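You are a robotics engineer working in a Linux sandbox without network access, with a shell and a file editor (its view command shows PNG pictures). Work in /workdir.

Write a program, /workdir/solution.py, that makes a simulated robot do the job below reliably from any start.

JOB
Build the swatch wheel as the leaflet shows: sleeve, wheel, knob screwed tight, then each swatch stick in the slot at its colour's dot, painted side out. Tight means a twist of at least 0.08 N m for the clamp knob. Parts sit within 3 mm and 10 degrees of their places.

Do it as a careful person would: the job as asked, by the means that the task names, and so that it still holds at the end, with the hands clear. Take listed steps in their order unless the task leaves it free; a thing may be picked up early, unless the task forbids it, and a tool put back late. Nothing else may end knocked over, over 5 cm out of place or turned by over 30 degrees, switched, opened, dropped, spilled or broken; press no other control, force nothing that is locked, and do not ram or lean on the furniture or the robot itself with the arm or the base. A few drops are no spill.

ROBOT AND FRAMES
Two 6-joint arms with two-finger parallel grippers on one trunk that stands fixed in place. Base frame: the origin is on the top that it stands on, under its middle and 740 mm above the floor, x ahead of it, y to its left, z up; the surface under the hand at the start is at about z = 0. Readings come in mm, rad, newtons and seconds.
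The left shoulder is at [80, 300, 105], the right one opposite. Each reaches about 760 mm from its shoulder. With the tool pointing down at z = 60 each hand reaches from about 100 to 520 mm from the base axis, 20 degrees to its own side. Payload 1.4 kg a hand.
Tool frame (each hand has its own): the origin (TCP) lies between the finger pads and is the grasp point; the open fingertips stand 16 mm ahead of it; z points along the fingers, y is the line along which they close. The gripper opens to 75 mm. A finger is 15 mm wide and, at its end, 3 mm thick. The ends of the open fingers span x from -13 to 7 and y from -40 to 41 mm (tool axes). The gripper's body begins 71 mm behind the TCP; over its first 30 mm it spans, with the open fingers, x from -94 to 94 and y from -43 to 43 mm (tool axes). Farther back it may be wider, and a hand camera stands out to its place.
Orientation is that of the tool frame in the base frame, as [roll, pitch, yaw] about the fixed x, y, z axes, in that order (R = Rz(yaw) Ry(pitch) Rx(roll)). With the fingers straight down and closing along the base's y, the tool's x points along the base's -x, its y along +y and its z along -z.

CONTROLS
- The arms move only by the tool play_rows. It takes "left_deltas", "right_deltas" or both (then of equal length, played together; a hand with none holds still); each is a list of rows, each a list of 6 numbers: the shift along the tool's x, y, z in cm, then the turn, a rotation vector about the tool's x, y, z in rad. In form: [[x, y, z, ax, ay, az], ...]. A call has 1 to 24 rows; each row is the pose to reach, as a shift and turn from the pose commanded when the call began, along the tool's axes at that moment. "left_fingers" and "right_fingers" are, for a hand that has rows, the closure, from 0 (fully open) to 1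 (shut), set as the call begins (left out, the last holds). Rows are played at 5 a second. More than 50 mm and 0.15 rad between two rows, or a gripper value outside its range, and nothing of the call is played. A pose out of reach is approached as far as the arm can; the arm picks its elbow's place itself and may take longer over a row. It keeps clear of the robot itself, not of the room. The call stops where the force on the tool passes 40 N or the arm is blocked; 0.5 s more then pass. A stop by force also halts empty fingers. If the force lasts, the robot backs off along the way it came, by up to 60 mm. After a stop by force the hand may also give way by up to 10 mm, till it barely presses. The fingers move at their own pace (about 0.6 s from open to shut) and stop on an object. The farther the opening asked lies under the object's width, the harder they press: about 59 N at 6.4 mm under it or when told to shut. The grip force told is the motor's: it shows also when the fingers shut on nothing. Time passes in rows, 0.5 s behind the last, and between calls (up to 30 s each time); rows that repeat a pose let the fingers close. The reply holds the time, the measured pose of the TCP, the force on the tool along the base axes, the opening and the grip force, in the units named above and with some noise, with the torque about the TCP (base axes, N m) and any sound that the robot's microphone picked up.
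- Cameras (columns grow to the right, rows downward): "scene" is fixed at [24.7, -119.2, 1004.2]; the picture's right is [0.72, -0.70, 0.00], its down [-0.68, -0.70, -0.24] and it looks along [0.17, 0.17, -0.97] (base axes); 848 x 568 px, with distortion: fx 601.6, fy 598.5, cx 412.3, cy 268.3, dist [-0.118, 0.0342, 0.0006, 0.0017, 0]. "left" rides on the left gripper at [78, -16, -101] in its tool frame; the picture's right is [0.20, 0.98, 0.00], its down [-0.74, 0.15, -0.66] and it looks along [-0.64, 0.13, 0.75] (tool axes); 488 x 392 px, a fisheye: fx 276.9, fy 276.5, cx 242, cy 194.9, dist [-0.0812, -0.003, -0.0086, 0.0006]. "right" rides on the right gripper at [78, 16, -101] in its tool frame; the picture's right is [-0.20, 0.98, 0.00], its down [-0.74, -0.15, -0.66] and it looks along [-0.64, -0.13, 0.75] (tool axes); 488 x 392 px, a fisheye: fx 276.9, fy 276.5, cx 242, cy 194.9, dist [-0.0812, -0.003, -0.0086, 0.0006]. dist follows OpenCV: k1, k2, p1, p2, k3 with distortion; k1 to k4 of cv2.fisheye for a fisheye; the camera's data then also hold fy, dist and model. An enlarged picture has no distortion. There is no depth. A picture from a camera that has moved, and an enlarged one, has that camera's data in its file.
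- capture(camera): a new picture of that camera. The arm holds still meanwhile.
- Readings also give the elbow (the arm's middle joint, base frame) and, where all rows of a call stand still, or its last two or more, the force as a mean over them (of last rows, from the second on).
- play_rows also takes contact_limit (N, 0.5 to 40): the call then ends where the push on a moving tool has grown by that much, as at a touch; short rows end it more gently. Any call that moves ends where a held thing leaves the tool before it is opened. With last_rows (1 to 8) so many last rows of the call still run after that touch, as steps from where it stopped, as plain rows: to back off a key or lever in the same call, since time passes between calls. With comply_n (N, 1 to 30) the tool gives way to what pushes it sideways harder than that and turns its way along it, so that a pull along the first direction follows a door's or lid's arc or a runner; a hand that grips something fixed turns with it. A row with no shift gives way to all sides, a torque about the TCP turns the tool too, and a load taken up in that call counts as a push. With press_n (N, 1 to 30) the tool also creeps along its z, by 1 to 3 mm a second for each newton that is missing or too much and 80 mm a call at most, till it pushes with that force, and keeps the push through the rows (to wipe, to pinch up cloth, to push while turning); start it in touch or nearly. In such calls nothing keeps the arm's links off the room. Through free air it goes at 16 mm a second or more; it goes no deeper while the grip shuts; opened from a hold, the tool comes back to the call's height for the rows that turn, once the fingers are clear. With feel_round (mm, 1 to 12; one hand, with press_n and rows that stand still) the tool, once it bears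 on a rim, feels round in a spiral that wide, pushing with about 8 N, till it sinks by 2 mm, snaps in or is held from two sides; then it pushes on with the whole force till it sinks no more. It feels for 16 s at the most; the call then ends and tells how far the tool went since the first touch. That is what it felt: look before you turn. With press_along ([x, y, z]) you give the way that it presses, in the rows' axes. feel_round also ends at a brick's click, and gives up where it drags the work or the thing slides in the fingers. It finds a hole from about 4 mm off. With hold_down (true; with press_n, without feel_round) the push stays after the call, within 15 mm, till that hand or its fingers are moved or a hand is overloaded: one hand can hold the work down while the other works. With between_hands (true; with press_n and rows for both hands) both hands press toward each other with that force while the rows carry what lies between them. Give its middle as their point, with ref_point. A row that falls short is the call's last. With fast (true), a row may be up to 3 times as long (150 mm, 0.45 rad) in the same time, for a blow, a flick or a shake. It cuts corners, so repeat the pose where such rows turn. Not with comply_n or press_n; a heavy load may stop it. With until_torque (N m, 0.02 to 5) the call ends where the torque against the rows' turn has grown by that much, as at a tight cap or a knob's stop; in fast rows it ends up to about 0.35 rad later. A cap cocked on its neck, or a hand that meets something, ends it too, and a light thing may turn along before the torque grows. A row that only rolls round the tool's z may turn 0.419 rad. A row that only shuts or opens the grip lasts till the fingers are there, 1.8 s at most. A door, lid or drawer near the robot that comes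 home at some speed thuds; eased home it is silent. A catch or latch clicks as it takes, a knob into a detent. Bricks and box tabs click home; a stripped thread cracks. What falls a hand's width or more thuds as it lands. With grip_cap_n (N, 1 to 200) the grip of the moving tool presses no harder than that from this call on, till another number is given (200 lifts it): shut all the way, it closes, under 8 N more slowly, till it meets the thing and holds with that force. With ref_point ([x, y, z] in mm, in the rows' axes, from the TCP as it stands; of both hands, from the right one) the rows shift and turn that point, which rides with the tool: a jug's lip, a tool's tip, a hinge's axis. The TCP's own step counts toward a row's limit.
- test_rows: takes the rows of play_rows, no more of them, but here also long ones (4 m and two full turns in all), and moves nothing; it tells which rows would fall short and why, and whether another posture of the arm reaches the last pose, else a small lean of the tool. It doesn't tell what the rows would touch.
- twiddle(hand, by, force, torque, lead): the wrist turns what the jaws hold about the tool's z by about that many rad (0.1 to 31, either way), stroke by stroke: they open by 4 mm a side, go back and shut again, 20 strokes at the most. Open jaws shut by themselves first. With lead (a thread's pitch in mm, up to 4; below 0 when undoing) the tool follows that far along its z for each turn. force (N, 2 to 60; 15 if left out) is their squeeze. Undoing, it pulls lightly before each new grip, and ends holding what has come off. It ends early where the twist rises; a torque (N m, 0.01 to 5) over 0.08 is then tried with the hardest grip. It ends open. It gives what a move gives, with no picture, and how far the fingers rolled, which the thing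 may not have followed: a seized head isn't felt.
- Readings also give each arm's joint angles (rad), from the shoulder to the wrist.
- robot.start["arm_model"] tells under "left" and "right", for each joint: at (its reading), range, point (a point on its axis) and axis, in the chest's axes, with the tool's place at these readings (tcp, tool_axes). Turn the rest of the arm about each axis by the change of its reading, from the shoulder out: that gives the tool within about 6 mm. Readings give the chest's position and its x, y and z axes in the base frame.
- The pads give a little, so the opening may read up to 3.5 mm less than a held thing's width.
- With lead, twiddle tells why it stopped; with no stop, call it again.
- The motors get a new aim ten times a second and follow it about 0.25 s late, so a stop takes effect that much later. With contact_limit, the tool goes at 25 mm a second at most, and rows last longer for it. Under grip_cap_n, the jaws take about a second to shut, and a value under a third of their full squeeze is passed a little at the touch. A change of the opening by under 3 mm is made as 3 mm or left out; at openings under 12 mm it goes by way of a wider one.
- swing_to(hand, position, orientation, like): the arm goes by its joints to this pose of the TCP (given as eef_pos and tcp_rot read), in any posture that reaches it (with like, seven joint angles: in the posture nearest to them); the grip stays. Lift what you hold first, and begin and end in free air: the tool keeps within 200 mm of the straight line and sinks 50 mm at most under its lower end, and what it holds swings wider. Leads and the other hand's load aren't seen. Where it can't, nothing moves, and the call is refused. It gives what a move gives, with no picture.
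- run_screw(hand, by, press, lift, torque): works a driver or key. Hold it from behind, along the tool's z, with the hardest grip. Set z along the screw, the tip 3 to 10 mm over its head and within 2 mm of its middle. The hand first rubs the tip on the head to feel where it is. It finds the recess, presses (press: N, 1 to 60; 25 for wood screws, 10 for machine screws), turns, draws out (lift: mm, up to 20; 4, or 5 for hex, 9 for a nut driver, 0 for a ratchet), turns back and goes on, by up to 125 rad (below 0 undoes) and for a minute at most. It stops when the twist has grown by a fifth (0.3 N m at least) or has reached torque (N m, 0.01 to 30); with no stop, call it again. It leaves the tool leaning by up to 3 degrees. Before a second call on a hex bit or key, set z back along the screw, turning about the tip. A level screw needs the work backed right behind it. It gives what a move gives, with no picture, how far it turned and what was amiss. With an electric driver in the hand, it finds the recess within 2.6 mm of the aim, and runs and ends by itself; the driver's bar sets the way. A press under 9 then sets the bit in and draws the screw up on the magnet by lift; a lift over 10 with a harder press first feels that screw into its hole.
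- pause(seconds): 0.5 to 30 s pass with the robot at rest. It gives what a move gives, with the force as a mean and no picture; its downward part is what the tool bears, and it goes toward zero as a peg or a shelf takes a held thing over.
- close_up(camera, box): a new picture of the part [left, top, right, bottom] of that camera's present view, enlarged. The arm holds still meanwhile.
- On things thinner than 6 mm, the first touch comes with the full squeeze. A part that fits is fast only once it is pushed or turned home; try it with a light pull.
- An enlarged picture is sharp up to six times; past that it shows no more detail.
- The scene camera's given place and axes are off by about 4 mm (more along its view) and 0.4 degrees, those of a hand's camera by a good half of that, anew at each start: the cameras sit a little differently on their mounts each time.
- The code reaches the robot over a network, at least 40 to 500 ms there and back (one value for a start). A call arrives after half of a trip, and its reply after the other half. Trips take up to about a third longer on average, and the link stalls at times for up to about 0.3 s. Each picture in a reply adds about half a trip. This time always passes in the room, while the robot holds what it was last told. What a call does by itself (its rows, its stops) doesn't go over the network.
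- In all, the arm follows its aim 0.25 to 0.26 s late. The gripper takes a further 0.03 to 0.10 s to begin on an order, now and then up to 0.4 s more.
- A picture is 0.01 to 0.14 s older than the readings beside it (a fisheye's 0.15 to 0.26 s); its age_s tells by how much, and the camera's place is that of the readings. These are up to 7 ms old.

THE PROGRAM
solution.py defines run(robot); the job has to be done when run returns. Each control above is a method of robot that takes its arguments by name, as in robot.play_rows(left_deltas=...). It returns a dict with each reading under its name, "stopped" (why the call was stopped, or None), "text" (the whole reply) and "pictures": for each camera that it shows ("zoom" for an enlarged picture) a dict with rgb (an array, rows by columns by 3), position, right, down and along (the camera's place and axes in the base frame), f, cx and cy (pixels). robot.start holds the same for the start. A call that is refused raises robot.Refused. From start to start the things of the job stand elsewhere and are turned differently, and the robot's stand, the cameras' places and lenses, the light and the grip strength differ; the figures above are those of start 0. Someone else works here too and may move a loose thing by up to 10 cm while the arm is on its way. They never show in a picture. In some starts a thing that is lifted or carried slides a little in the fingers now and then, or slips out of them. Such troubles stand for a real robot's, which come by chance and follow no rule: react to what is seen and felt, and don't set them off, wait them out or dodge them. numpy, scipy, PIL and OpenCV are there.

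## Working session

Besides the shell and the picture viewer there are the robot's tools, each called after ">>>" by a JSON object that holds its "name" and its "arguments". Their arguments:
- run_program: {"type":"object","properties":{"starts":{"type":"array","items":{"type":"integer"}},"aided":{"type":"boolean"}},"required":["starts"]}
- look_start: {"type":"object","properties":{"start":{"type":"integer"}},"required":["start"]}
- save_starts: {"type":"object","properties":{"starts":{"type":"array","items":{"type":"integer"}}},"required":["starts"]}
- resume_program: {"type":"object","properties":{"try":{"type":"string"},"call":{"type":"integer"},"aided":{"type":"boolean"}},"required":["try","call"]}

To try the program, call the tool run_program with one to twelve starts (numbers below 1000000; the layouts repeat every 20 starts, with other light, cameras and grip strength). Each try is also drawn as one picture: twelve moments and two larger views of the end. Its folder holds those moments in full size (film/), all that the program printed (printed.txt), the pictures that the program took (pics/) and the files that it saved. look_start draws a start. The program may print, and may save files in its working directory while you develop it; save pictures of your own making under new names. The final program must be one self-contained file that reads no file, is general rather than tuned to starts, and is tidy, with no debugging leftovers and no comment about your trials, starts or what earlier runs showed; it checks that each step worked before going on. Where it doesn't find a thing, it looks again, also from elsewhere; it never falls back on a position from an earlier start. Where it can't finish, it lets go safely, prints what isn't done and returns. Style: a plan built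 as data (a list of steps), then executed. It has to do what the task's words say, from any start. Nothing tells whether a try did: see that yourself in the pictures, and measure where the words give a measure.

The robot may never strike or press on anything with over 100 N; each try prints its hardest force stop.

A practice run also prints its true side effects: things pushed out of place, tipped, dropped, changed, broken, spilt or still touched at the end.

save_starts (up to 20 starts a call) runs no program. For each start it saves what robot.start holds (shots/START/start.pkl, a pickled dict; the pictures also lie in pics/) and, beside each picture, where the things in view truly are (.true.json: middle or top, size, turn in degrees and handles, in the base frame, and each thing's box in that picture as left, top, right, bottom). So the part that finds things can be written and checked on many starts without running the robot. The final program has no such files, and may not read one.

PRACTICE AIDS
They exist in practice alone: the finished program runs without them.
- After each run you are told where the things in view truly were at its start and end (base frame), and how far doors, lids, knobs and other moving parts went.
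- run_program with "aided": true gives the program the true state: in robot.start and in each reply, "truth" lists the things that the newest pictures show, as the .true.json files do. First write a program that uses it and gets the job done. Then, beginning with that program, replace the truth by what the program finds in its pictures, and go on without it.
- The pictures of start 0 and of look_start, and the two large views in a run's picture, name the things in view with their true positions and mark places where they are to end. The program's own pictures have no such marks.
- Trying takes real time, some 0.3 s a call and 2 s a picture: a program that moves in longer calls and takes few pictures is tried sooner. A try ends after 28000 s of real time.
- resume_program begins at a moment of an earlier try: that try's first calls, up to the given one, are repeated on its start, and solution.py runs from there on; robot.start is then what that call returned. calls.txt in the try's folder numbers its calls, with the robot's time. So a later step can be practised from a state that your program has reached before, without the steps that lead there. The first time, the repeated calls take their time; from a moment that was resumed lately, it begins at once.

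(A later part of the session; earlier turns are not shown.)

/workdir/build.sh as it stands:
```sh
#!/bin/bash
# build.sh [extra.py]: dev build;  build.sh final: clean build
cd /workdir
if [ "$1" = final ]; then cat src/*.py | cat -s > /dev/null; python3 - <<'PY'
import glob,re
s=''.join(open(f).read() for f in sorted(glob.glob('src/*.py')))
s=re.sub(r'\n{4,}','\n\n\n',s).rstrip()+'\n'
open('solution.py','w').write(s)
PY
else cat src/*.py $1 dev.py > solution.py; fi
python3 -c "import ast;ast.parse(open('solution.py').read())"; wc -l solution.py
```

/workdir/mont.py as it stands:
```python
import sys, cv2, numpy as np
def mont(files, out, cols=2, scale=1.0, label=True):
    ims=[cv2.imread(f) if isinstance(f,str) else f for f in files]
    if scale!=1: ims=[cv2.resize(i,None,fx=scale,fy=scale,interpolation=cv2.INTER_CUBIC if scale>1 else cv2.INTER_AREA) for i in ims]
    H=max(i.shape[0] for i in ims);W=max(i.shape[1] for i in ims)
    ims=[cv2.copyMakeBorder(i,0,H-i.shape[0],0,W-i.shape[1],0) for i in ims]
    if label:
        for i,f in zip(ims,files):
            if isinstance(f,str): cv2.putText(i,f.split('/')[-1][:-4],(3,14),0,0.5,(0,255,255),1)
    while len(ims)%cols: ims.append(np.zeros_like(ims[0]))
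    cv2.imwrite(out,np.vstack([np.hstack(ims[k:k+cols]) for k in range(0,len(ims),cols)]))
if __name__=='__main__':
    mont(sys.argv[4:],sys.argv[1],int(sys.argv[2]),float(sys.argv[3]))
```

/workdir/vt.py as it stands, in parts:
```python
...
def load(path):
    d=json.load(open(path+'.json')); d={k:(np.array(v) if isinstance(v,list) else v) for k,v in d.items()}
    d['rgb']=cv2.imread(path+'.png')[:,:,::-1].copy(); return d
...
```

>>> {"name": "run_program", "arguments": {"starts": [200,201,202,203,204,205]}}

```text
start 200: the program ran to its end; ended at 941 s after 610 calls; force stops 0; side effects: none; picture: runs/026_start200/film.png
truly, at the start (base frame, mm): spacer sleeve middle [328.0, -103.0, 33.0], turned 95.0 degrees; slotted wheel middle [390.0, 219.0, 25.0], turned -2.0 degrees; red swatch stick middle [227.0, 152.0, 45.0], turned -90.0 degrees; orange swatch stick middle [227.0, -160.0, 45.0], turned -90.0 degrees; yellow swatch stick middle [227.0, 288.0, 45.0], turned -90.0 degrees; green swatch stick middle [227.0, -228.0, 45.0], turned -90.0 degrees; teal swatch stick middle [227.0, 220.0, 45.0], turned -90.0 degrees; blue swatch stick middle [227.0, -92.0, 45.0], turned -90.0 degrees; purple swatch stick middle [227.0, -262.0, 45.0], turned -90.0 degrees; pink swatch stick middle [227.0, 322.0, 45.0], turned -90.0 degrees; brown swatch stick middle [227.0, -194.0, 45.0], turned -90.0 degrees; black swatch stick middle [227.0, 254.0, 45.0], turned -90.0 degrees; white swatch stick middle [227.0, -126.0, 45.0], turned -90.0 degrees; grey swatch stick middle [227.0, 186.0, 45.0], turned -90.0 degrees; clamp knob middle [327.0, -239.0, 17.0], turned 43.0 degrees; green parts board middle [330.0, 30.0, 10.0], turned -90.0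 degrees
truly, at the end (base frame, mm): spacer sleeve middle [294.0, 30.0, 47.0], turned 65.0 degrees; slotted wheel middle [295.0, 30.0, 89.0], turned -90.0 degrees; red swatch stick middle [234.0, 29.0, 112.0], turned -93.0 degrees; orange swatch stick middle [241.0, -1.0, 112.0], turned -58.0 degrees; yellow swatch stick middle [263.0, -26.0, 112.0], turned -30.0 degrees; green swatch stick middle [296.0, -29.0, 112.0], turned 0.0 degrees; teal swatch stick middle [325.0, -21.0, 112.0], turned 30.0 degrees; blue swatch stick middle [347.0, 1.0, 112.0], turned 60.0 degrees; purple swatch stick middle [360.0, 31.0, 112.0], turned 90.0 degrees; pink swatch stick middle [346.0, 60.0, 112.0], turned 120.0 degrees; brown swatch stick middle [325.0, 83.0, 112.0], turned 152.0 degrees; black swatch stick middle [295.0, 95.0, 112.0], turned -180.0 degrees; white swatch stick middle [265.0, 82.0, 112.0], turned -150.0 degrees; grey swatch stick middle [238.0, 62.0, 112.0], turned -120.0 degrees; clamp knob middle [295.0, 30.0, 114.0], turned 58.0 degrees; swatch wheel foot middle [295.0, 30.0, 63.0], turned -90.0 degrees
fit purple: the purple has slid in the fingers
The swatch wheel is built.

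start 201: the program ran to its end; ended at 2813 s after 1073 calls; force stops 0; side effects: none; picture: runs/026_start201/film.png
truly, at the start (base frame, mm): spacer sleeve middle [423.0, -146.0, 33.0], turned -19.0 degrees; slotted wheel middle [349.0, 250.0, 25.0], turned 141.0 degrees; red swatch stick middle [227.0, 152.0, 45.0], turned -90.0 degrees; orange swatch stick middle [227.0, -160.0, 45.0], turned -90.0 degrees; yellow swatch stick middle [227.0, 288.0, 45.0], turned -90.0 degrees; green swatch stick middle [227.0, -228.0, 45.0], turned -90.0 degrees; teal swatch stick middle [227.0, 220.0, 45.0], turned -90.0 degrees; purple swatch stick middle [227.0, -262.0, 45.0], turned -90.0 degrees; pink swatch stick middle [227.0, 322.0, 45.0], turned -90.0 degrees; brown swatch stick middle [227.0, -194.0, 45.0], turned -90.0 degrees; black swatch stick middle [227.0, 254.0, 45.0], turned -90.0 degrees; white swatch stick middle [227.0, -126.0, 45.0], turned -90.0 degrees; grey swatch stick middle [227.0, 186.0, 45.0], turned -90.0 degrees; clamp knob middle [342.0, -209.0, 17.0], turned 142.0 degrees; green parts board middle [330.0, 30.0, 10.0], turned -90.0 degrees; swatch wheel foot middle [295.0, 30.0, 63.0], turned -90.0 degrees
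truly, at the end (base frame, mm): spacer sleeve middle [295.0, 30.0, 47.0], turned 26.0 degrees; slotted wheel middle [295.0, 30.0, 89.0], turned -91.0 degrees; red swatch stick middle [231.0, 32.0, 112.0], turned -92.0 degrees; orange swatch stick middle [240.0, 0.0, 112.0], turned -60.0 degrees; yellow swatch stick middle [263.0, -23.0, 112.0], turned -33.0 degrees; green swatch stick middle [294.0, -32.0, 112.0], turned -3.0 degrees; teal swatch stick middle [326.0, -37.0, 88.0], turned 95.0 degrees; blue swatch stick middle [351.0, -3.0, 112.0], turned 59.0 degrees; purple swatch stick middle [360.0, 29.0, 112.0], turned 89.0 degrees; pink swatch stick middle [347.0, 59.0, 112.0], turned 119.0 degrees; brown swatch stick middle [326.0, 81.0, 112.0], turned 149.0 degrees; black swatch stick middle [296.0, 90.0, 112.0], turned 179.0 degrees; white swatch stick middle [266.0, 82.0, 112.0], turned -151.0 degrees; grey swatch stick middle [244.0, 61.0, 112.0], turned -121.0 degrees; clamp knob middle [295.0, 30.0, 114.0], turned 156.0 degrees; swatch wheel foot middle [295.0, 30.0, 63.0], turned -90.0 degrees
fit teal: the fingers have missed the teal
fit teal: the teal is not to be seen
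fit teal: the teal is not to be seen
fit teal: the fingers have missed the teal
fit teal: the teal is not to be seen
fit teal: the teal is not to be seen
fit teal: the teal is not to be seen
fit teal: the teal is not to be seen
fit teal: the teal is not to be seen
fit teal: the teal is not to be seen
fit teal: the teal is not to be seen
fit teal: the teal is not to be seen
fit teal: the teal is not to be seen
fit teal: the teal is not to be seen
fit teal: the teal is not to be seen
fit teal: the teal is not to be seen
Not done: teal not fitted.

start 202: the program ran to its end; ended at 1023 s after 582 calls; force stops 0; side effects: none; picture: runs/026_start202/film.png
truly, at the start (base frame, mm): spacer sleeve middle [410.0, -119.0, 33.0], turned 124.0 degrees; slotted wheel middle [365.0, 235.0, 25.0], turned -70.0 degrees; red swatch stick middle [227.0, 152.0, 45.0], turned -90.0 degrees; orange swatch stick middle [227.0, -160.0, 45.0], turned -90.0 degrees; yellow swatch stick middle [227.0, 288.0, 45.0], turned -90.0 degrees; green swatch stick middle [227.0, -228.0, 45.0], turned -90.0 degrees; teal swatch stick middle [227.0, 220.0, 45.0], turned -90.0 degrees; blue swatch stick middle [227.0, -92.0, 45.0], turned -90.0 degrees; purple swatch stick middle [227.0, -262.0, 45.0], turned -90.0 degrees; pink swatch stick middle [227.0, 322.0, 45.0], turned -90.0 degrees; brown swatch stick middle [227.0, -194.0, 45.0], turned -90.0 degrees; black swatch stick middle [227.0, 254.0, 45.0], turned -90.0 degrees; white swatch stick middle [227.0, -126.0, 45.0], turned -90.0 degrees; grey swatch stick middle [227.0, 186.0, 45.0], turned -90.0 degrees; clamp knob middle [345.0, -246.0, 17.0], turned -97.0 degrees; swatch wheel leaflet middle [607.0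, 88.0, 133.0], turned -86.0 degrees
truly, at the end (base frame, mm): spacer sleeve middle [294.0, 30.0, 47.0], turned 134.0 degrees; slotted wheel middle [295.0, 30.0, 89.0], turned -92.0 degrees; red swatch stick middle [234.0, 32.0, 112.0], turned -94.0 degrees; orange swatch stick middle [238.0, 0.0, 112.0], turned -61.0 degrees; yellow swatch stick middle [263.0, -20.0, 112.0], turned -32.0 degrees; green swatch stick middle [293.0, -29.0, 112.0], turned -2.0 degrees; teal swatch stick middle [325.0, -27.0, 112.0], turned 28.0 degrees; blue swatch stick middle [346.0, -1.0, 112.0], turned 58.0 degrees; purple swatch stick middle [355.0, 28.0, 112.0], turned 88.0 degrees; pink swatch stick middle [353.0, 61.0, 112.0], turned 118.0 degrees; brown swatch stick middle [327.0, 81.0, 112.0], turned 149.0 degrees; black swatch stick middle [297.0, 90.0, 112.0], turned 178.0 degrees; white swatch stick middle [266.0, 85.0, 112.0], turned -150.0 degrees; grey swatch stick middle [240.0, 65.0, 112.0], turned -122.0 degrees; clamp knob middle [295.0, 30.0, 114.0], turned -96.0 degrees; swatch wheel foot middle [295.0, 30.0, 63.0], turned -90.0 degrees
The swatch wheel is built.

start 203: the program ran to its end; ended at 1001 s after 569 calls; force stops 0; side effects: none; picture: runs/026_start203/film.png
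truly, at the start (base frame, mm): spacer sleeve middle [426.0, -167.0, 33.0], turned 111.0 degrees; slotted wheel middle [365.0, 235.0, 25.0], turned -70.0 degrees; red swatch stick middle [227.0, 152.0, 45.0], turned -90.0 degrees; orange swatch stick middle [227.0, -160.0, 45.0], turned -90.0 degrees; yellow swatch stick middle [227.0, 288.0, 45.0], turned -90.0 degrees; green swatch stick middle [227.0, -228.0, 45.0], turned -90.0 degrees; teal swatch stick middle [227.0, 220.0, 45.0], turned -90.0 degrees; purple swatch stick middle [227.0, -262.0, 45.0], turned -90.0 degrees; pink swatch stick middle [227.0, 322.0, 45.0], turned -90.0 degrees; brown swatch stick middle [227.0, -194.0, 45.0], turned -90.0 degrees; black swatch stick middle [227.0, 254.0, 45.0], turned -90.0 degrees; white swatch stick middle [227.0, -126.0, 45.0], turned -90.0 degrees; grey swatch stick middle [227.0, 186.0, 45.0], turned -90.0 degrees; clamp knob middle [357.0, -244.0, 17.0], turned 61.0 degrees; green parts board middle [330.0, 30.0, 10.0], turned -90.0 degrees; swatch wheel foot middle [295.0, 30.0, 63.0], turned -90.0 degrees
truly, at the end (base frame, mm): spacer sleeve middle [294.0, 30.0, 47.0], turned 138.0 degrees; slotted wheel middle [295.0, 30.0, 89.0], turned -91.0 degrees; red swatch stick middle [231.0, 31.0, 112.0], turned -93.0 degrees; orange swatch stick middle [241.0, 1.0, 112.0], turned -60.0 degrees; yellow swatch stick middle [261.0, -25.0, 112.0], turned -31.0 degrees; green swatch stick middle [293.0, -32.0, 112.0], turned -3.0 degrees; teal swatch stick middle [323.0, -22.0, 112.0], turned 29.0 degrees; blue swatch stick middle [346.0, -1.0, 112.0], turned 59.0 degrees; purple swatch stick middle [354.0, 29.0, 112.0], turned 89.0 degrees; pink swatch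 stick middle [352.0, 61.0, 112.0], turned 119.0 degrees; brown swatch stick middle [329.0, 86.0, 112.0], turned 149.0 degrees; black swatch stick middle [296.0, 90.0, 112.0], turned 179.0 degrees; white swatch stick middle [266.0, 82.0, 112.0], turned -151.0 degrees; grey swatch stick middle [239.0, 64.0, 112.0], turned -121.0 degrees; clamp knob middle [295.0, 30.0, 114.0], turned 89.0 degrees; swatch wheel foot middle [295.0, 30.0, 63.0], turned -90.0 degrees
The swatch wheel is built.

start 204: the program ran to its end; ended at 994 s after 610 calls; force stops 0; side effects: none; picture: runs/026_start204/film.png
truly, at the start (base frame, mm): spacer sleeve middle [381.0, -112.0, 33.0], turned -77.0 degrees; slotted wheel middle [353.0, 234.0, 25.0], turned -44.0 degrees; red swatch stick middle [227.0, 152.0, 45.0], turned -90.0 degrees; orange swatch stick middle [227.0, -160.0, 45.0], turned -90.0 degrees; yellow swatch stick middle [227.0, 288.0, 45.0], turned -90.0 degrees; green swatch stick middle [227.0, -228.0, 45.0], turned -90.0 degrees; teal swatch stick middle [227.0, 220.0, 45.0], turned -90.0 degrees; purple swatch stick middle [227.0, -262.0, 45.0], turned -90.0 degrees; pink swatch stick middle [227.0, 322.0, 45.0], turned -90.0 degrees; brown swatch stick middle [227.0, -194.0, 45.0], turned -90.0 degrees; black swatch stick middle [227.0, 254.0, 45.0], turned -90.0 degrees; white swatch stick middle [227.0, -126.0, 45.0], turned -90.0 degrees; grey swatch stick middle [227.0, 186.0, 45.0], turned -90.0 degrees; clamp knob middle [337.0, -215.0, 17.0], turned 99.0 degrees; swatch wheel leaflet middle [587.0, 69.0, 133.0], turned -87.0 degrees; green parts board middle [330.0, 30.0, 10.0], turned -90.0 degrees
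truly, at the end (base frame, mm): spacer sleeve middle [295.0, 29.0, 47.0], turned -91.0 degrees; slotted wheel middle [295.0, 30.0, 89.0], turned -90.0 degrees; red swatch stick middle [232.0, 30.0, 112.0], turned -92.0 degrees; orange swatch stick middle [238.0, -2.0, 112.0], turned -60.0 degrees; yellow swatch stick middle [264.0, -23.0, 112.0], turned -30.0 degrees; green swatch stick middle [295.0, -30.0, 112.0], turned 0.0 degrees; teal swatch stick middle [325.0, -21.0, 112.0], turned 30.0 degrees; blue swatch stick middle [347.0, 0.0, 112.0], turned 60.0 degrees; purple swatch stick middle [354.0, 30.0, 112.0], turned 90.0 degrees; pink swatch stick middle [346.0, 60.0, 112.0], turned 120.0 degrees; brown swatch stick middle [325.0, 82.0, 112.0], turned 152.0 degrees; black swatch stick middle [295.0, 90.0, 112.0], turned -180.0 degrees; white swatch stick middle [265.0, 82.0, 112.0], turned -150.0 degrees; grey swatch stick middle [239.0, 63.0, 112.0], turned -120.0 degrees; clamp knob middle [295.0, 30.0, 114.0], turned 97.0 degrees; swatch wheel foot middle [295.0, 30.0, 63.0], turned -90.0 degrees
The swatch wheel is built.

start 205: the program ran to its end; ended at 907 s after 575 calls; force stops 0; side effects: none; picture: runs/026_start205/film.png
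truly, at the start (base frame, mm): spacer sleeve middle [387.0, -165.0, 33.0], turned -94.0 degrees; slotted wheel middle [357.0, 208.0, 25.0], turned -20.0 degrees; red swatch stick middle [227.0, 152.0, 45.0], turned -90.0 degrees; orange swatch stick middle [227.0, -160.0, 45.0], turned -90.0 degrees; yellow swatch stick middle [227.0, 288.0, 45.0], turned -90.0 degrees; green swatch stick middle [227.0, -228.0, 45.0], turned -90.0 degrees; teal swatch stick middle [227.0, 220.0, 45.0], turned -90.0 degrees; blue swatch stick middle [227.0, -92.0, 45.0], turned -90.0 degrees; purple swatch stick middle [227.0, -262.0, 45.0], turned -90.0 degrees; pink swatch stick middle [227.0, 322.0, 45.0], turned -90.0 degrees; brown swatch stick middle [227.0, -194.0, 45.0], turned -90.0 degrees; black swatch stick middle [227.0, 254.0, 45.0], turned -90.0 degrees; white swatch stick middle [227.0, -126.0, 45.0], turned -90.0 degrees; grey swatch stick middle [227.0, 186.0, 45.0], turned -90.0 degrees; clamp knob middle [322.0, -215.0, 17.0], turned -174.0 degrees; swatch wheel leaflet middle [600.0, 96.0, 133.0], turned -92.0 degrees
truly, at the end (base frame, mm): spacer sleeve middle [294.0, 30.0, 47.0], turned -107.0 degrees; slotted wheel middle [295.0, 30.0, 89.0], turned -89.0 degrees; red swatch stick middle [232.0, 29.0, 112.0], turned -93.0 degrees; orange swatch stick middle [243.0, 0.0, 112.0], turned -59.0 degrees; yellow swatch stick middle [265.0, -22.0, 112.0], turned -29.0 degrees; green swatch stick middle [296.0, -35.0, 112.0], turned 1.0 degrees; teal swatch stick middle [325.0, -21.0, 112.0], turned 31.0 degrees; blue swatch stick middle [347.0, 1.0, 112.0], turned 61.0 degrees; purple swatch stick middle [354.0, 31.0, 112.0], turned 91.0 degrees; pink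 swatch stick middle [351.0, 63.0, 112.0], turned 121.0 degrees; brown swatch stick middle [324.0, 82.0, 112.0], turned 151.0 degrees; black swatch stick middle [294.0, 90.0, 112.0], turned -179.0 degrees; white swatch stick middle [261.0, 86.0, 112.0], turned -149.0 degrees; grey swatch stick middle [238.0, 62.0, 112.0], turned -119.0 degrees; clamp knob middle [295.0, 30.0, 114.0], turned -144.0 degrees; swatch wheel foot middle [295.0, 30.0, 63.0], turned -90.0 degrees
The swatch wheel is built.
```

View /workdir/runs/026_start201/film.png

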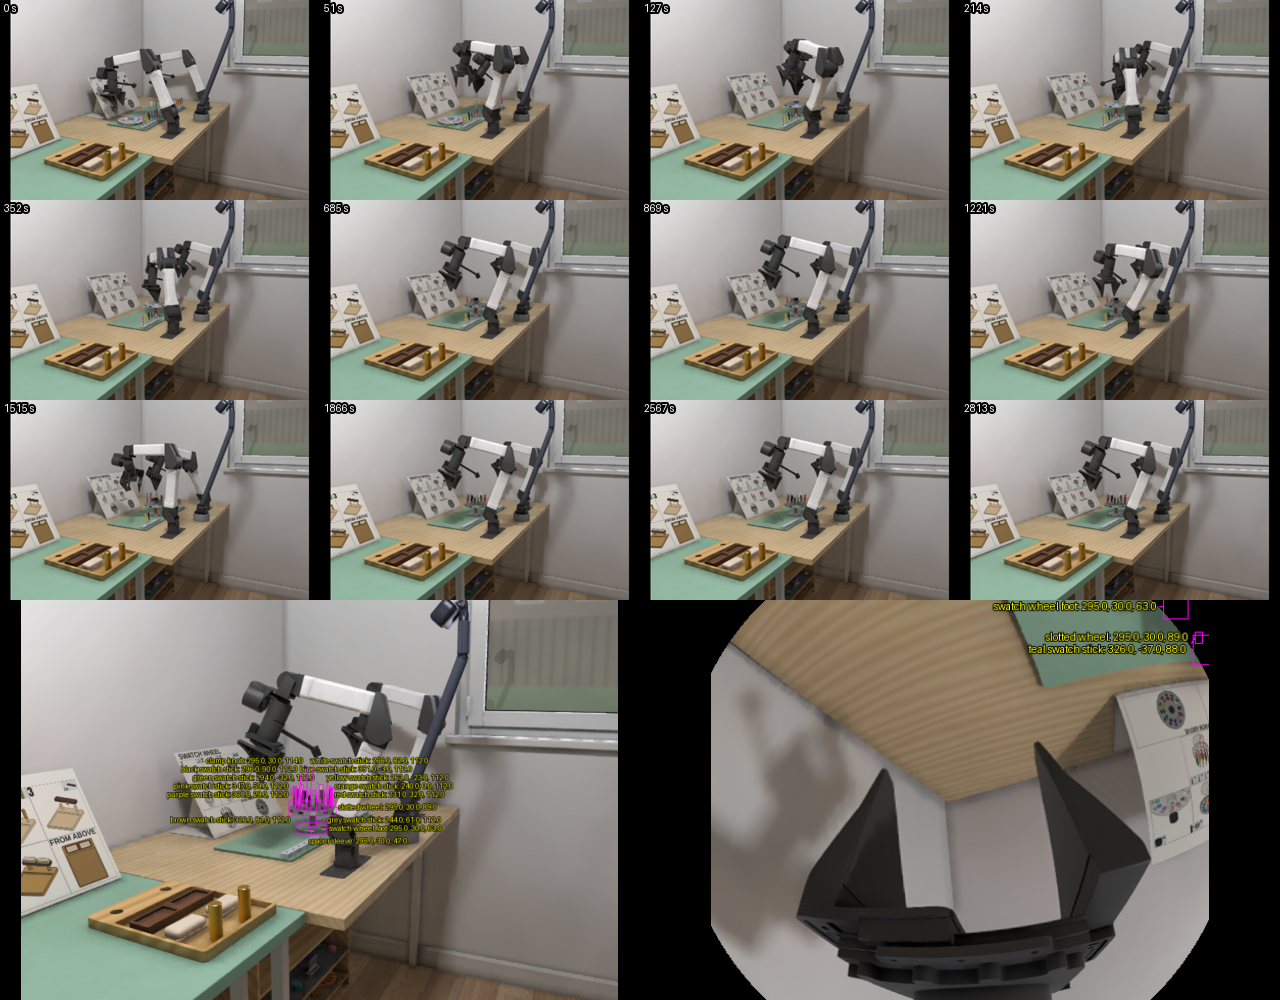

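```bash
cd /workdir && ls runs/026_start201; ls runs/026_start201/pics | grep png | tr '\n' ' ' | cut -c1-2500; python3 - <<'E'
import pickle
m=pickle.load(open('/workdir/runs/026_start201/moves.pkl','rb')); print(type(m),len(m)); print(str(m[5])[:300])
E
```

```text
calls.txt
film
film.png
pics
printed.txt
solution.py
000_left.png 000_right.png 000_scene.png 006_left.png 009_left.png 013_right.png 015_right.png 019_left.png 023_right.png 025_zoom.png 028_zoom.png 038_zoom.png 039_zoom.png 041_zoom.png 042_zoom.png 054_zoom.png 056_zoom.png 060_zoom.png 062_zoom.png 072_zoom.png 073_zoom.png 078_zoom.png 079_zoom.png 092_zoom.png 093_zoom.png 097_zoom.png 099_zoom.png 1001_right.png 1004_right.png 1007_left.png 1010_right.png 1013_left.png 1016_right.png 1019_left.png 1022_right.png 1025_left.png 1030_right.png 1033_right.png 1036_left.png 1038_zoom.png 1041_right.png 1044_left.png 1047_right.png 1050_left.png 1053_right.png 1056_left.png 105_zoom.png 1062_right.png 1064_right.png 1067_left.png 106_zoom.png 1070_right.png 1073_left.png 1076_right.png 1079_left.png 1082_right.png 1085_left.png 1091_right.png 1093_right.png 1096_left.png 1099_right.png 109_zoom.png 1102_left.png 1105_right.png 1108_left.png 110_zoom.png 1111_right.png 1114_left.png 1119_right.png 1122_right.png 1125_left.png 1128_right.png 1131_left.png 1134_right.png 1137_left.png 1140_right.png 1143_left.png 118_zoom.png 119_zoom.png 127_zoom.png 128_zoom.png 132_zoom.png 140_zoom.png 148_zoom.png 156_zoom.png 162_zoom.png 168_zoom.png 175_zoom.png 182_zoom.png 189_zoom.png 196_zoom.png 204_zoom.png 211_zoom.png 217_zoom.png 231_zoom.png 234_zoom.png 239_zoom.png 247_zoom.png 248_zoom.png 251_zoom.png 252_zoom.png 259_zoom.png 260_zoom.png 264_zoom.png 267_zoom.png 275_zoom.png 276_zoom.png 280_zoom.png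 282_zoom.png 289_zoom.png 290_zoom.png 293_zoom.png 296_zoom.png 305_zoom.png 306_zoom.png 309_zoom.png 310_zoom.png 319_zoom.png 320_zoom.png 324_zoom.png 328_zoom.png 335_zoom.png 336_zoom.png 339_zoom.png 340_zoom.png 347_zoom.png 348_zoom.png 351_zoom.png 353_zoom.png 360_zoom.png 361_zoom.png 365_zoom.png 366_zoom.png 374_zoom.png 375_zoom.png 381_zoom.png 382_zoom.png 390_zoom.png 391_zoom.png 400_zoom.png 401_zoom.png 413_zoom.png 414_zoom.png 421_zoom.png 422_zoom.png 433_zoom.png 434_zoom.png 437_zoom.png 439_zoom.png 447_right.png 450_right.png 453_left.png 456_right.png 460_left.png 463_right.png 465_zoom.png 468_left.png 472_right.png 475_left.png 480_right.png 482_right.png 486_left.png 489_right.png 492_left.png 496_right.png 498_zoom.png 501_left.png 504_right.png 508_left.png 510_zoom.png 515_right.png 517_right.png 520_left.png 524_right.png 527_left.png 530_right.png 533_left.png 536_zoom.png 541_zoom.png 549_right.png 551_right.png 554_left.png 557_right.png 561_left.png 564_right.png 5Traceback (most recent call last):
  File "<stdin>", line 2, in <module>
FileNotFoundError: [Errno 2] No such file or directory: '/workdir/runs/026_start201/moves.pkl'
```

```bash
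cd /workdir && cd runs/026_start201/pics && python3 ../../../mont.py /workdir/tmp/m.jpg 5 0.3 351_zoom.png 353_zoom.png 360_zoom.png 361_zoom.png 365_zoom.png 366_zoom.png 374_zoom.png 375_zoom.png 381_zoom.png 382_zoom.png 390_zoom.png 391_zoom.png 400_zoom.png 401_zoom.png 413_zoom.png 414_zoom.png 421_zoom.png 422_zoom.png 433_zoom.png 434_zoom.png 437_zoom.png 439_zoom.png 465_zoom.png 536_zoom.png 541_zoom.png
```

```text
(no output)
```

View /workdir/tmp/m.jpg

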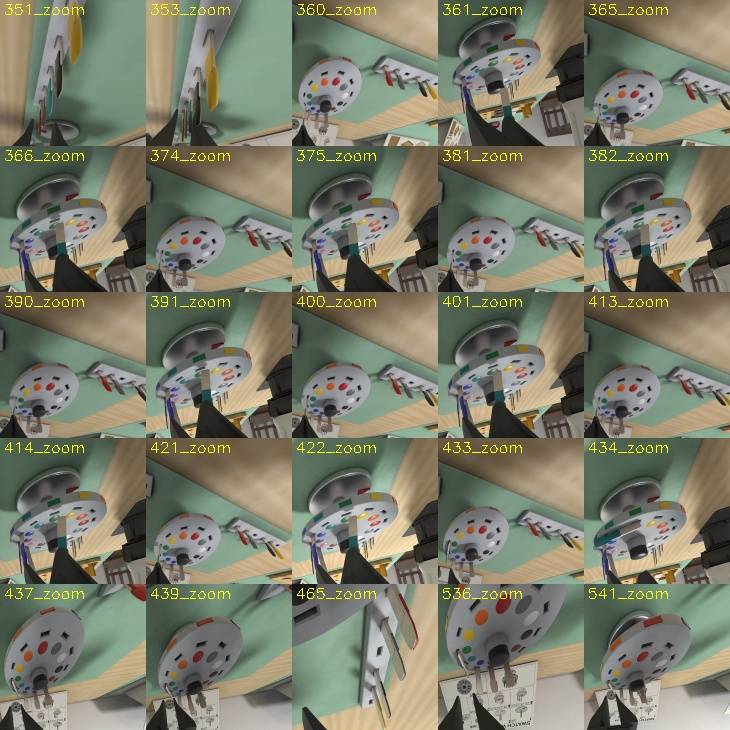

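```bash
cd /workdir && cd runs/026_start201/pics && python3 ../../../mont.py /workdir/tmp/m.jpg 3 0.95 353_zoom.png 360_zoom.png 361_zoom.png 366_zoom.png 421_zoom.png 422_zoom.png; cd ..; sed -n 325,412p calls.txt | awk '{printf "%s:%s:%s ", $1,$2,substr($4,1,4)}'; python3 -c "
from PIL import Image; print(Image.open('pics/360_zoom.png').size)"
```

```text
325:549.6:play 326:551.0:play 327:552.0:play 328:553.0:play 329:554.0:play 330:554.0:clos 331:554.4:clos 332:555.6:play 333:557.0:play 334:558.1:play 335:559.5:play 336:560.4:play 337:560.5:clos 338:560.8:clos 339:562.2:play 340:563.1:play 341:564.9:play 342:565.9:play 343:567.2:play 344:568.2:play 345:569.2:play 346:569.3:clos 347:569.6:clos 348:570.8:play 349:571.8:play 350:573.2:play 351:574.2:play 352:575.5:play 353:576.5:play 354:577.5:play 355:577.5:clos 356:577.8:clos 357:579.0:play 358:580.0:play 359:580.9:play 360:581.9:play 361:582.9:play 362:584.5:play 363:585.4:play 364:586.8:play 365:587.8:play 366:588.8:play 367:589.8:play 368:589.8:clos 369:590.2:clos 370:591.3:play 371:592.7:play 372:593.7:play 373:595.0:play 374:596.0:play 375:597.0:play 376:597.1:clos 377:597.4:clos 378:598.8:play 379:599.8:play 380:600.7:play 381:601.7:play 382:602.9:play 383:604.3:play 384:605.2:play 385:606.6:play 386:608.4:play 387:608.4:clos 388:609.0:clos 389:612.3:play 390:615.5:play 391:615.6:clos 392:617.8:play 393:617.8:clos 394:619.0:play 395:620.4:play 396:621.7:play 397:622.5:swin 398:624.3:play 399:625.1:swin 400:627.3:play 401:627.4:capt 402:643.1:play 403:643.1:capt 404:654.8:play 405:657.8:play 406:657.9:capt 407:668.9:play 408:673.7:play 409:673.8:capt 410:685.4:play 411:689.2:play 412:689.3:capt (488, 488)
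```

View /workdir/tmp/m.jpg

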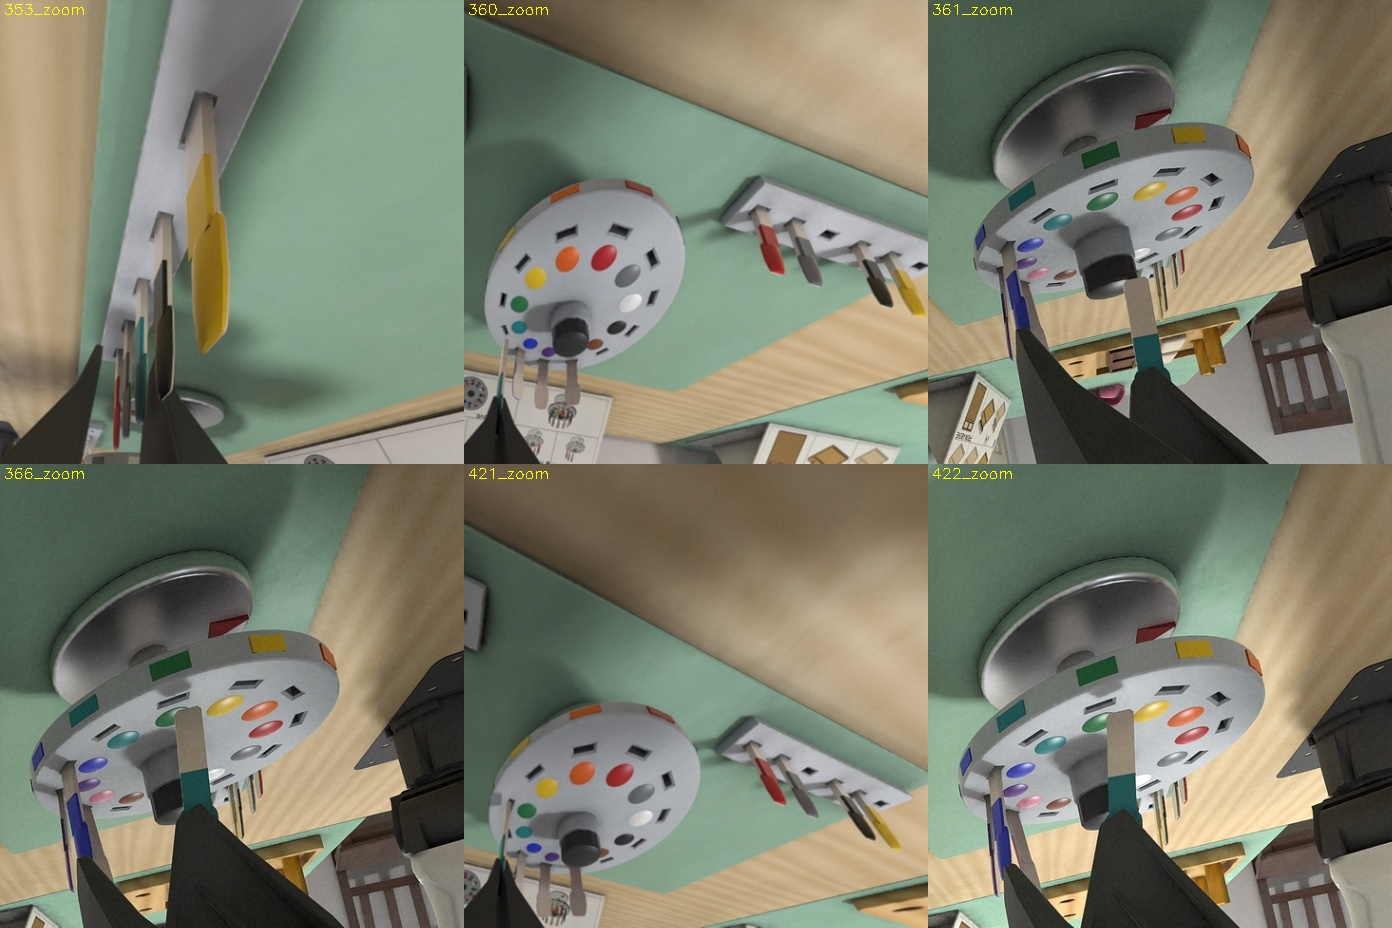

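```bash
cd /workdir && cat > tmp/short5.py <<'E'

PLAN = PLAN[:11]
E
./build.sh tmp/short5.py; cat dev.py | sed -n 1,125p | cut -c1-260
```

```text
2095 solution.py

def tilt_of(pose): return np.arccos(np.clip(pose[..., 2, 2], -1, 1))


# ======================================================================================= dev only
import warnings as _w; _w.simplefilter('ignore', UserWarning)
import os as _os, pickle as _pickle, time as _time
np.set_printoptions(precision=2, suppress=True, linewidth=220)
_LOG = open('log.txt', 'w')
_S = dict(n=0, t0=_time.time(), clock=0, truth=None, pic=0, views=[], bench=None, snaps={})
def log(*a): print(f"{_S['n']:3d}", *[_v(x) if isinstance(x, np.ndarray) and x.ndim == 1 else x for x in a], file=_LOG, flush=True)
def _v(x): return '[' + ' '.join(f'{a:.1f}' for a in x) + ']'
def _brief(T): return _v(np.r_[T[:3, 3], np.degrees(Rotation.from_matrix(T[:3, :3]).as_euler('xyz'))])
def _short(n): return n.split()[0] if n.endswith('stick') else n.split()[-1]
def _truth(*names): return ' '.join(f"T{t['centre']}/{t['yaw']:.0f}/{t.get('tilt')}".replace('.0', '') for n in names for t in _S['truth'] or [] if _short(t['name']) == n)
def _track():
    last = _S.setdefault('last', {}); held = _S.setdefault('handled', set())
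    now = {a.held.name for a in _S['bench'].arms.values() if a.held}; held |= now
    for t in _S['truth']:
        n = _short(t['name']); c = np.array(t['centre'])
        if n in last and n not in held and norm(c - last[n]) > 3.5: log('MOVED', n, last[n], c, t['yaw'], t.get('tilt'))
        last[n] = c
        if n not in now: held.discard(n)
def _snapshot(b):
    nodes = b.belief.nodes
    ix = lambda n: None if n is None else nodes.index(n)
    return dict(cov=b.belief.covariance.astype(np.float64), nodes=[(ix(n.parent), n.local) for n in nodes],
                parts={k: (p.grip and tuple(p.grip), p.seat and (ix(p.seat.parent), *p.seat[1:])) for k, p in b.parts.items()},
                haunts={k: [(ix(t.parent), *t[1:]) for t in p.haunts] for k, p in b.parts.items()}, leaflet=b.leaflet,
                ghosts=[None if t.known else t.last_points for t in b.things],
                arms={s: dict(angles=a.chain.angles, errors=a.chain.errors, cast=a.cast, width=a.width, held=ix(a.held),
                              sent=a.sent, opening=a.opening) for s, a in b.arms.items()})
def _restore(b, s):
    nodes = b.belief.nodes; b.belief.covariance = s['cov'].copy()
    for n, (p, l) in zip(nodes, s['nodes']): n.parent, n.local = (None if p is None else nodes[p]), l
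    for k, (g, t) in s.get('parts', {}).items(): b.parts[k].grip, b.parts[k].seat = g and Grip(*g), t and Seat(nodes[t[0]], *t[1:])
    for k, p in b.parts.items():
        ts = s['haunts'][k] if 'haunts' in s else [t for t in [s.get('last', {}).get(k)] if t]; p.haunts = [Seat(nodes[t[0]], *t[1:]) for t in ts]
    b.leaflet = s.get('leaflet', b.board.pose[0, 3] + 129 if b.board.known else np.inf)
    for t, g in zip(b.things, s.get('ghosts', [])):
        if g is not None: t.last_points = g
    for k, d in s['arms'].items():
        a = b.arms[k]; a.chain.angles, a.chain.errors, a.cast, a.readings[k + '_width'] = d['angles'], d['errors'], d['cast'], d['width']
        a.held = None if d['held'] is None else nodes[d['held']]; a.sent, a.opening = d['sent'], d['opening']
def _off(arm):
    p = _S.get('placing')
    if p and p.arm is arm and arm.held is p.part and p.seat.parent.known:
        o = untwist(inv(p.seat.pose() @ p.spun) @ p.part.pose) / spread(1, 1)
        if norm(o[:2]) < 15: return ['off', o]
    return []
def _flush():
    for v in _S['views']:
        if getattr(v, 'im', None) is not None: cv2.imwrite(f'v{v.no:03d}.jpg', v.im, [1, 80])
    _S['views'] = []
def _wrap(cls, name):
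    def deco(f):
        old = getattr(cls, name); setattr(cls, name, lambda *a, **k: f(old, *a, **k))
    return deco
@_wrap(Bench, '__init__')
def _(old, self, robot):
    old(self, robot); _S['bench'] = self
@_wrap(Arm, 'call')
def _(old, self, control, *aa, **k):
    _S['n'] += 1
    try: r = old(self, control, *aa, **k)
    except Setback as e:
        log('REFUSED', e); raise
    if control == 'play_rows': _S.setdefault('moves', []).append((_S['n'], self.side, _S.get('mode'), self.held and self.held.name, aa[0], self.motors, self.angles, self.drag.state.copy()))
    _S['clock'] = r.get('clock', _S['clock'])
    if r.get('truth'): _S['truth'] = r['truth']; _track()
    if control in ('capture', 'close_up'):
        _S['snaps'][_S['n']] = (self.side, _snapshot(_S['bench']), {a: (cv2.imencode('.png', b)[1] if a == 'rgb' else b) for a, b in list(r['pictures'].values())[0].items()})
        _pickle.dump(_S['snaps'].pop(_S['n']), open(f"s{_S['n']:03d}.pkl", 'wb'))
        log(self.side[0], 'PIC', k.get('box', ''))
    else:
        t = r['text']; extra = [l for l in t.split('\n') if any(w in l.lower() for w in ('sound', 'short', 'left the', 'slid', 'slip', 'heard', 'micro'))]
        log(self.side[0], control[:5], len(k.get(self.side + '_deltas', [])), _brief(self.tool.pose), 'w', self.width, 'F', _v(r[self.side + '_contact_force']), *(['T', r[self.side + '_torque'], 'G', r[self.side + '_grasp_force']] if 'until_torque' in k or 'gr
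        if control not in ('play_rows', 'swing_to'): log(' | '.join(l for l in t.split('\n') if not l.startswith(('left_', 'right_', 'chest'))))
    return r
@_wrap(View, '__init__')
def _(old, self, *a):
    old(self, *a); _flush(); self.no = _S['n']; _S['views'].append(self)
    self.im = cv2.resize(self.rgb.clip(0, 255).astype(np.uint8)[:, :, ::-1], None, fx=2, fy=2, interpolation=cv2.INTER_CUBIC)
@_wrap(View, 'fit')
def _(old, self, body, guess, prior, *a):
    r = old(self, body, guess, prior, *a); self.last = (guess, prior, *r); return r
@_wrap(View, 'observe')
def _(old, self, body, *a, **k):
    ok = old(self, body, *a, **k); guess, prior, step, post, share = self.last
    T = guess @ twist(step); E = self.visible(body, T)
    if len(E) >= 12 or body.name not in ('rack', 'board', 'foot', 'wheel'):
        log('  ', 'ok' if ok else 'FAIL', body.name, f'n{len(E)} s{share:.2f} x{step @ inv(prior) @ step:.0f}', _v(step / spread(1, 1)))
    for u in self.pixels(apply(T, E[:, 0])):
        cv2.circle(self.im, tuple(np.round(((u + .5) * 2 - .5) * 8).astype(int)), 8, (0, 255, 255) if ok else (255, 0, 255), -1, cv2.LINE_AA, 3)
    return ok
@_wrap(View, 'search')
def _(old, self, body, places, *c):
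    t = _time.time(); p, s = old(self, body, places, *c)
    log('      search', body.name, len(places), f'score {s:.2f}', None if p is None else _brief(p), f'{_time.time()-t:.1f}s'); return p, s
@_wrap(Planner, 'choose_grip')
def _(old, self, part, goal):
    t = _time.time(); r = old(self, part, goal); T = part.pose @ r[1] @ r[2].pose
    log('PLAN grip', part.name, r[0].side, 'open', r[2].opening, 'q', np.degrees(r[0].aim(T)).round(), 'tilt', round(180 - np.degrees(tilt_of(T))), f'{_time.time()-t:.1f}s'); return r
@_wrap(Planner, 'choose_seat')
def _(old, self, arm, part, goal):
    t = _time.time(); r = old(self, arm, part, goal)
    if not r: log('PLAN seat NONE'); return r
    T = r[0].pose() @ r[1] @ inv(part.local); _S['placing'] = Placing(arm, part, *r)
    log('PLAN seat', r[0].parent.name, 'goal' if r[0] is goal else 'SPARE', _brief(r[0].pose()), 'q', np.degrees(arm.aim(T)).round(), f'{_time.time()-t:.1f}s'); return r
@_wrap(Setback, '__init__')
def _(old, self, *a):
    old(self, *a); log('SETBACK', str(self)[:110])
@_wrap(Job, 'attempt')
def _(old, self, action, *subject):
    if action.__name__ == 'fit' and self.bench.parts[subject[0]].seat is self.goals[subject[0]]: return old(self, action, *subject)
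    log('=====', action.__name__, *subject)
    def traced(*a):
        try: return action(*a)
        except Setback: raise
        except Exception:
            import traceback; log('CRASH', traceback.format_exc()); raise
    traced.__name__ = action.__name__
    r = old(self, traced, *subject)
    if not r: log('GIVEUP')
    return r
```

>>> {"name": "run_program", "arguments": {"starts": [201], "aided": true}}

```text
start 201: the program ran to its end; ended at 704 s after 416 calls; force stops 0; side effects: none; picture: runs/027_start201/film.png
truly, at the start (base frame, mm): spacer sleeve middle [423.0, -146.0, 33.0], turned -19.0 degrees; slotted wheel middle [349.0, 250.0, 25.0], turned 141.0 degrees; red swatch stick middle [227.0, 152.0, 45.0], turned -90.0 degrees; orange swatch stick middle [227.0, -160.0, 45.0], turned -90.0 degrees; yellow swatch stick middle [227.0, 288.0, 45.0], turned -90.0 degrees; green swatch stick middle [227.0, -228.0, 45.0], turned -90.0 degrees; teal swatch stick middle [227.0, 220.0, 45.0], turned -90.0 degrees; purple swatch stick middle [227.0, -262.0, 45.0], turned -90.0 degrees; pink swatch stick middle [227.0, 322.0, 45.0], turned -90.0 degrees; brown swatch stick middle [227.0, -194.0, 45.0], turned -90.0 degrees; black swatch stick middle [227.0, 254.0, 45.0], turned -90.0 degrees; white swatch stick middle [227.0, -126.0, 45.0], turned -90.0 degrees; grey swatch stick middle [227.0, 186.0, 45.0], turned -90.0 degrees; clamp knob middle [342.0, -209.0, 17.0], turned 142.0 degrees; green parts board middle [330.0, 30.0, 10.0], turned -90.0 degrees; swatch wheel foot middle [295.0, 30.0, 63.0], turned -90.0 degrees
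truly, at the end (base frame, mm): spacer sleeve middle [295.0, 31.0, 47.0], turned 21.0 degrees; slotted wheel middle [295.0, 30.0, 89.0], turned -92.0 degrees; red swatch stick middle [228.0, 152.0, 45.0], turned -90.0 degrees; orange swatch stick middle [228.0, -160.0, 45.0], turned -90.0 degrees; yellow swatch stick middle [228.0, 288.0, 45.0], turned -90.0 degrees; green swatch stick middle [228.0, -228.0, 45.0], turned -90.0 degrees; teal swatch stick middle [323.0, -22.0, 112.0], turned 28.0 degrees; blue swatch stick middle [346.0, -2.0, 112.0], turned 57.0 degrees; purple swatch stick middle [358.0, 28.0, 112.0], turned 86.0 degrees; pink swatch stick middle [340.0, 286.0, 10.0], turned 111.0 degrees; brown swatch stick middle [228.0, -194.0, 45.0], turned -90.0 degrees; black swatch stick middle [228.0, 254.0, 45.0], turned -90.0 degrees; white swatch stick middle [265.0, 86.0, 112.0], turned -151.0 degrees; grey swatch stick middle [240.0, 65.0, 112.0], turned -122.0 degrees; clamp knob middle [295.0, 30.0, 114.0], turned 125.0 degrees; swatch wheel foot middle [295.0, 30.0, 63.0], turned -90.0 degrees
fit pink: the pink has slid in the fingers
fit pink: the pink has slid in the fingers
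fit pink: the pink has slid in the fingers
fit pink: the right arm: a row fell short
fit pink: swing_to was refused: it found no way there; nothing moved
fit pink: swing_to was refused: it found no way there; nothing moved
fit pink: swing_to was refused: it found no way there; nothing moved
fit pink: swing_to was refused: it found no way there; nothing moved
Not done: red not fitted, orange not fitted, yellow not fitted, green not fitted, pink not fitted, brown not fitted, black not fitted.
```

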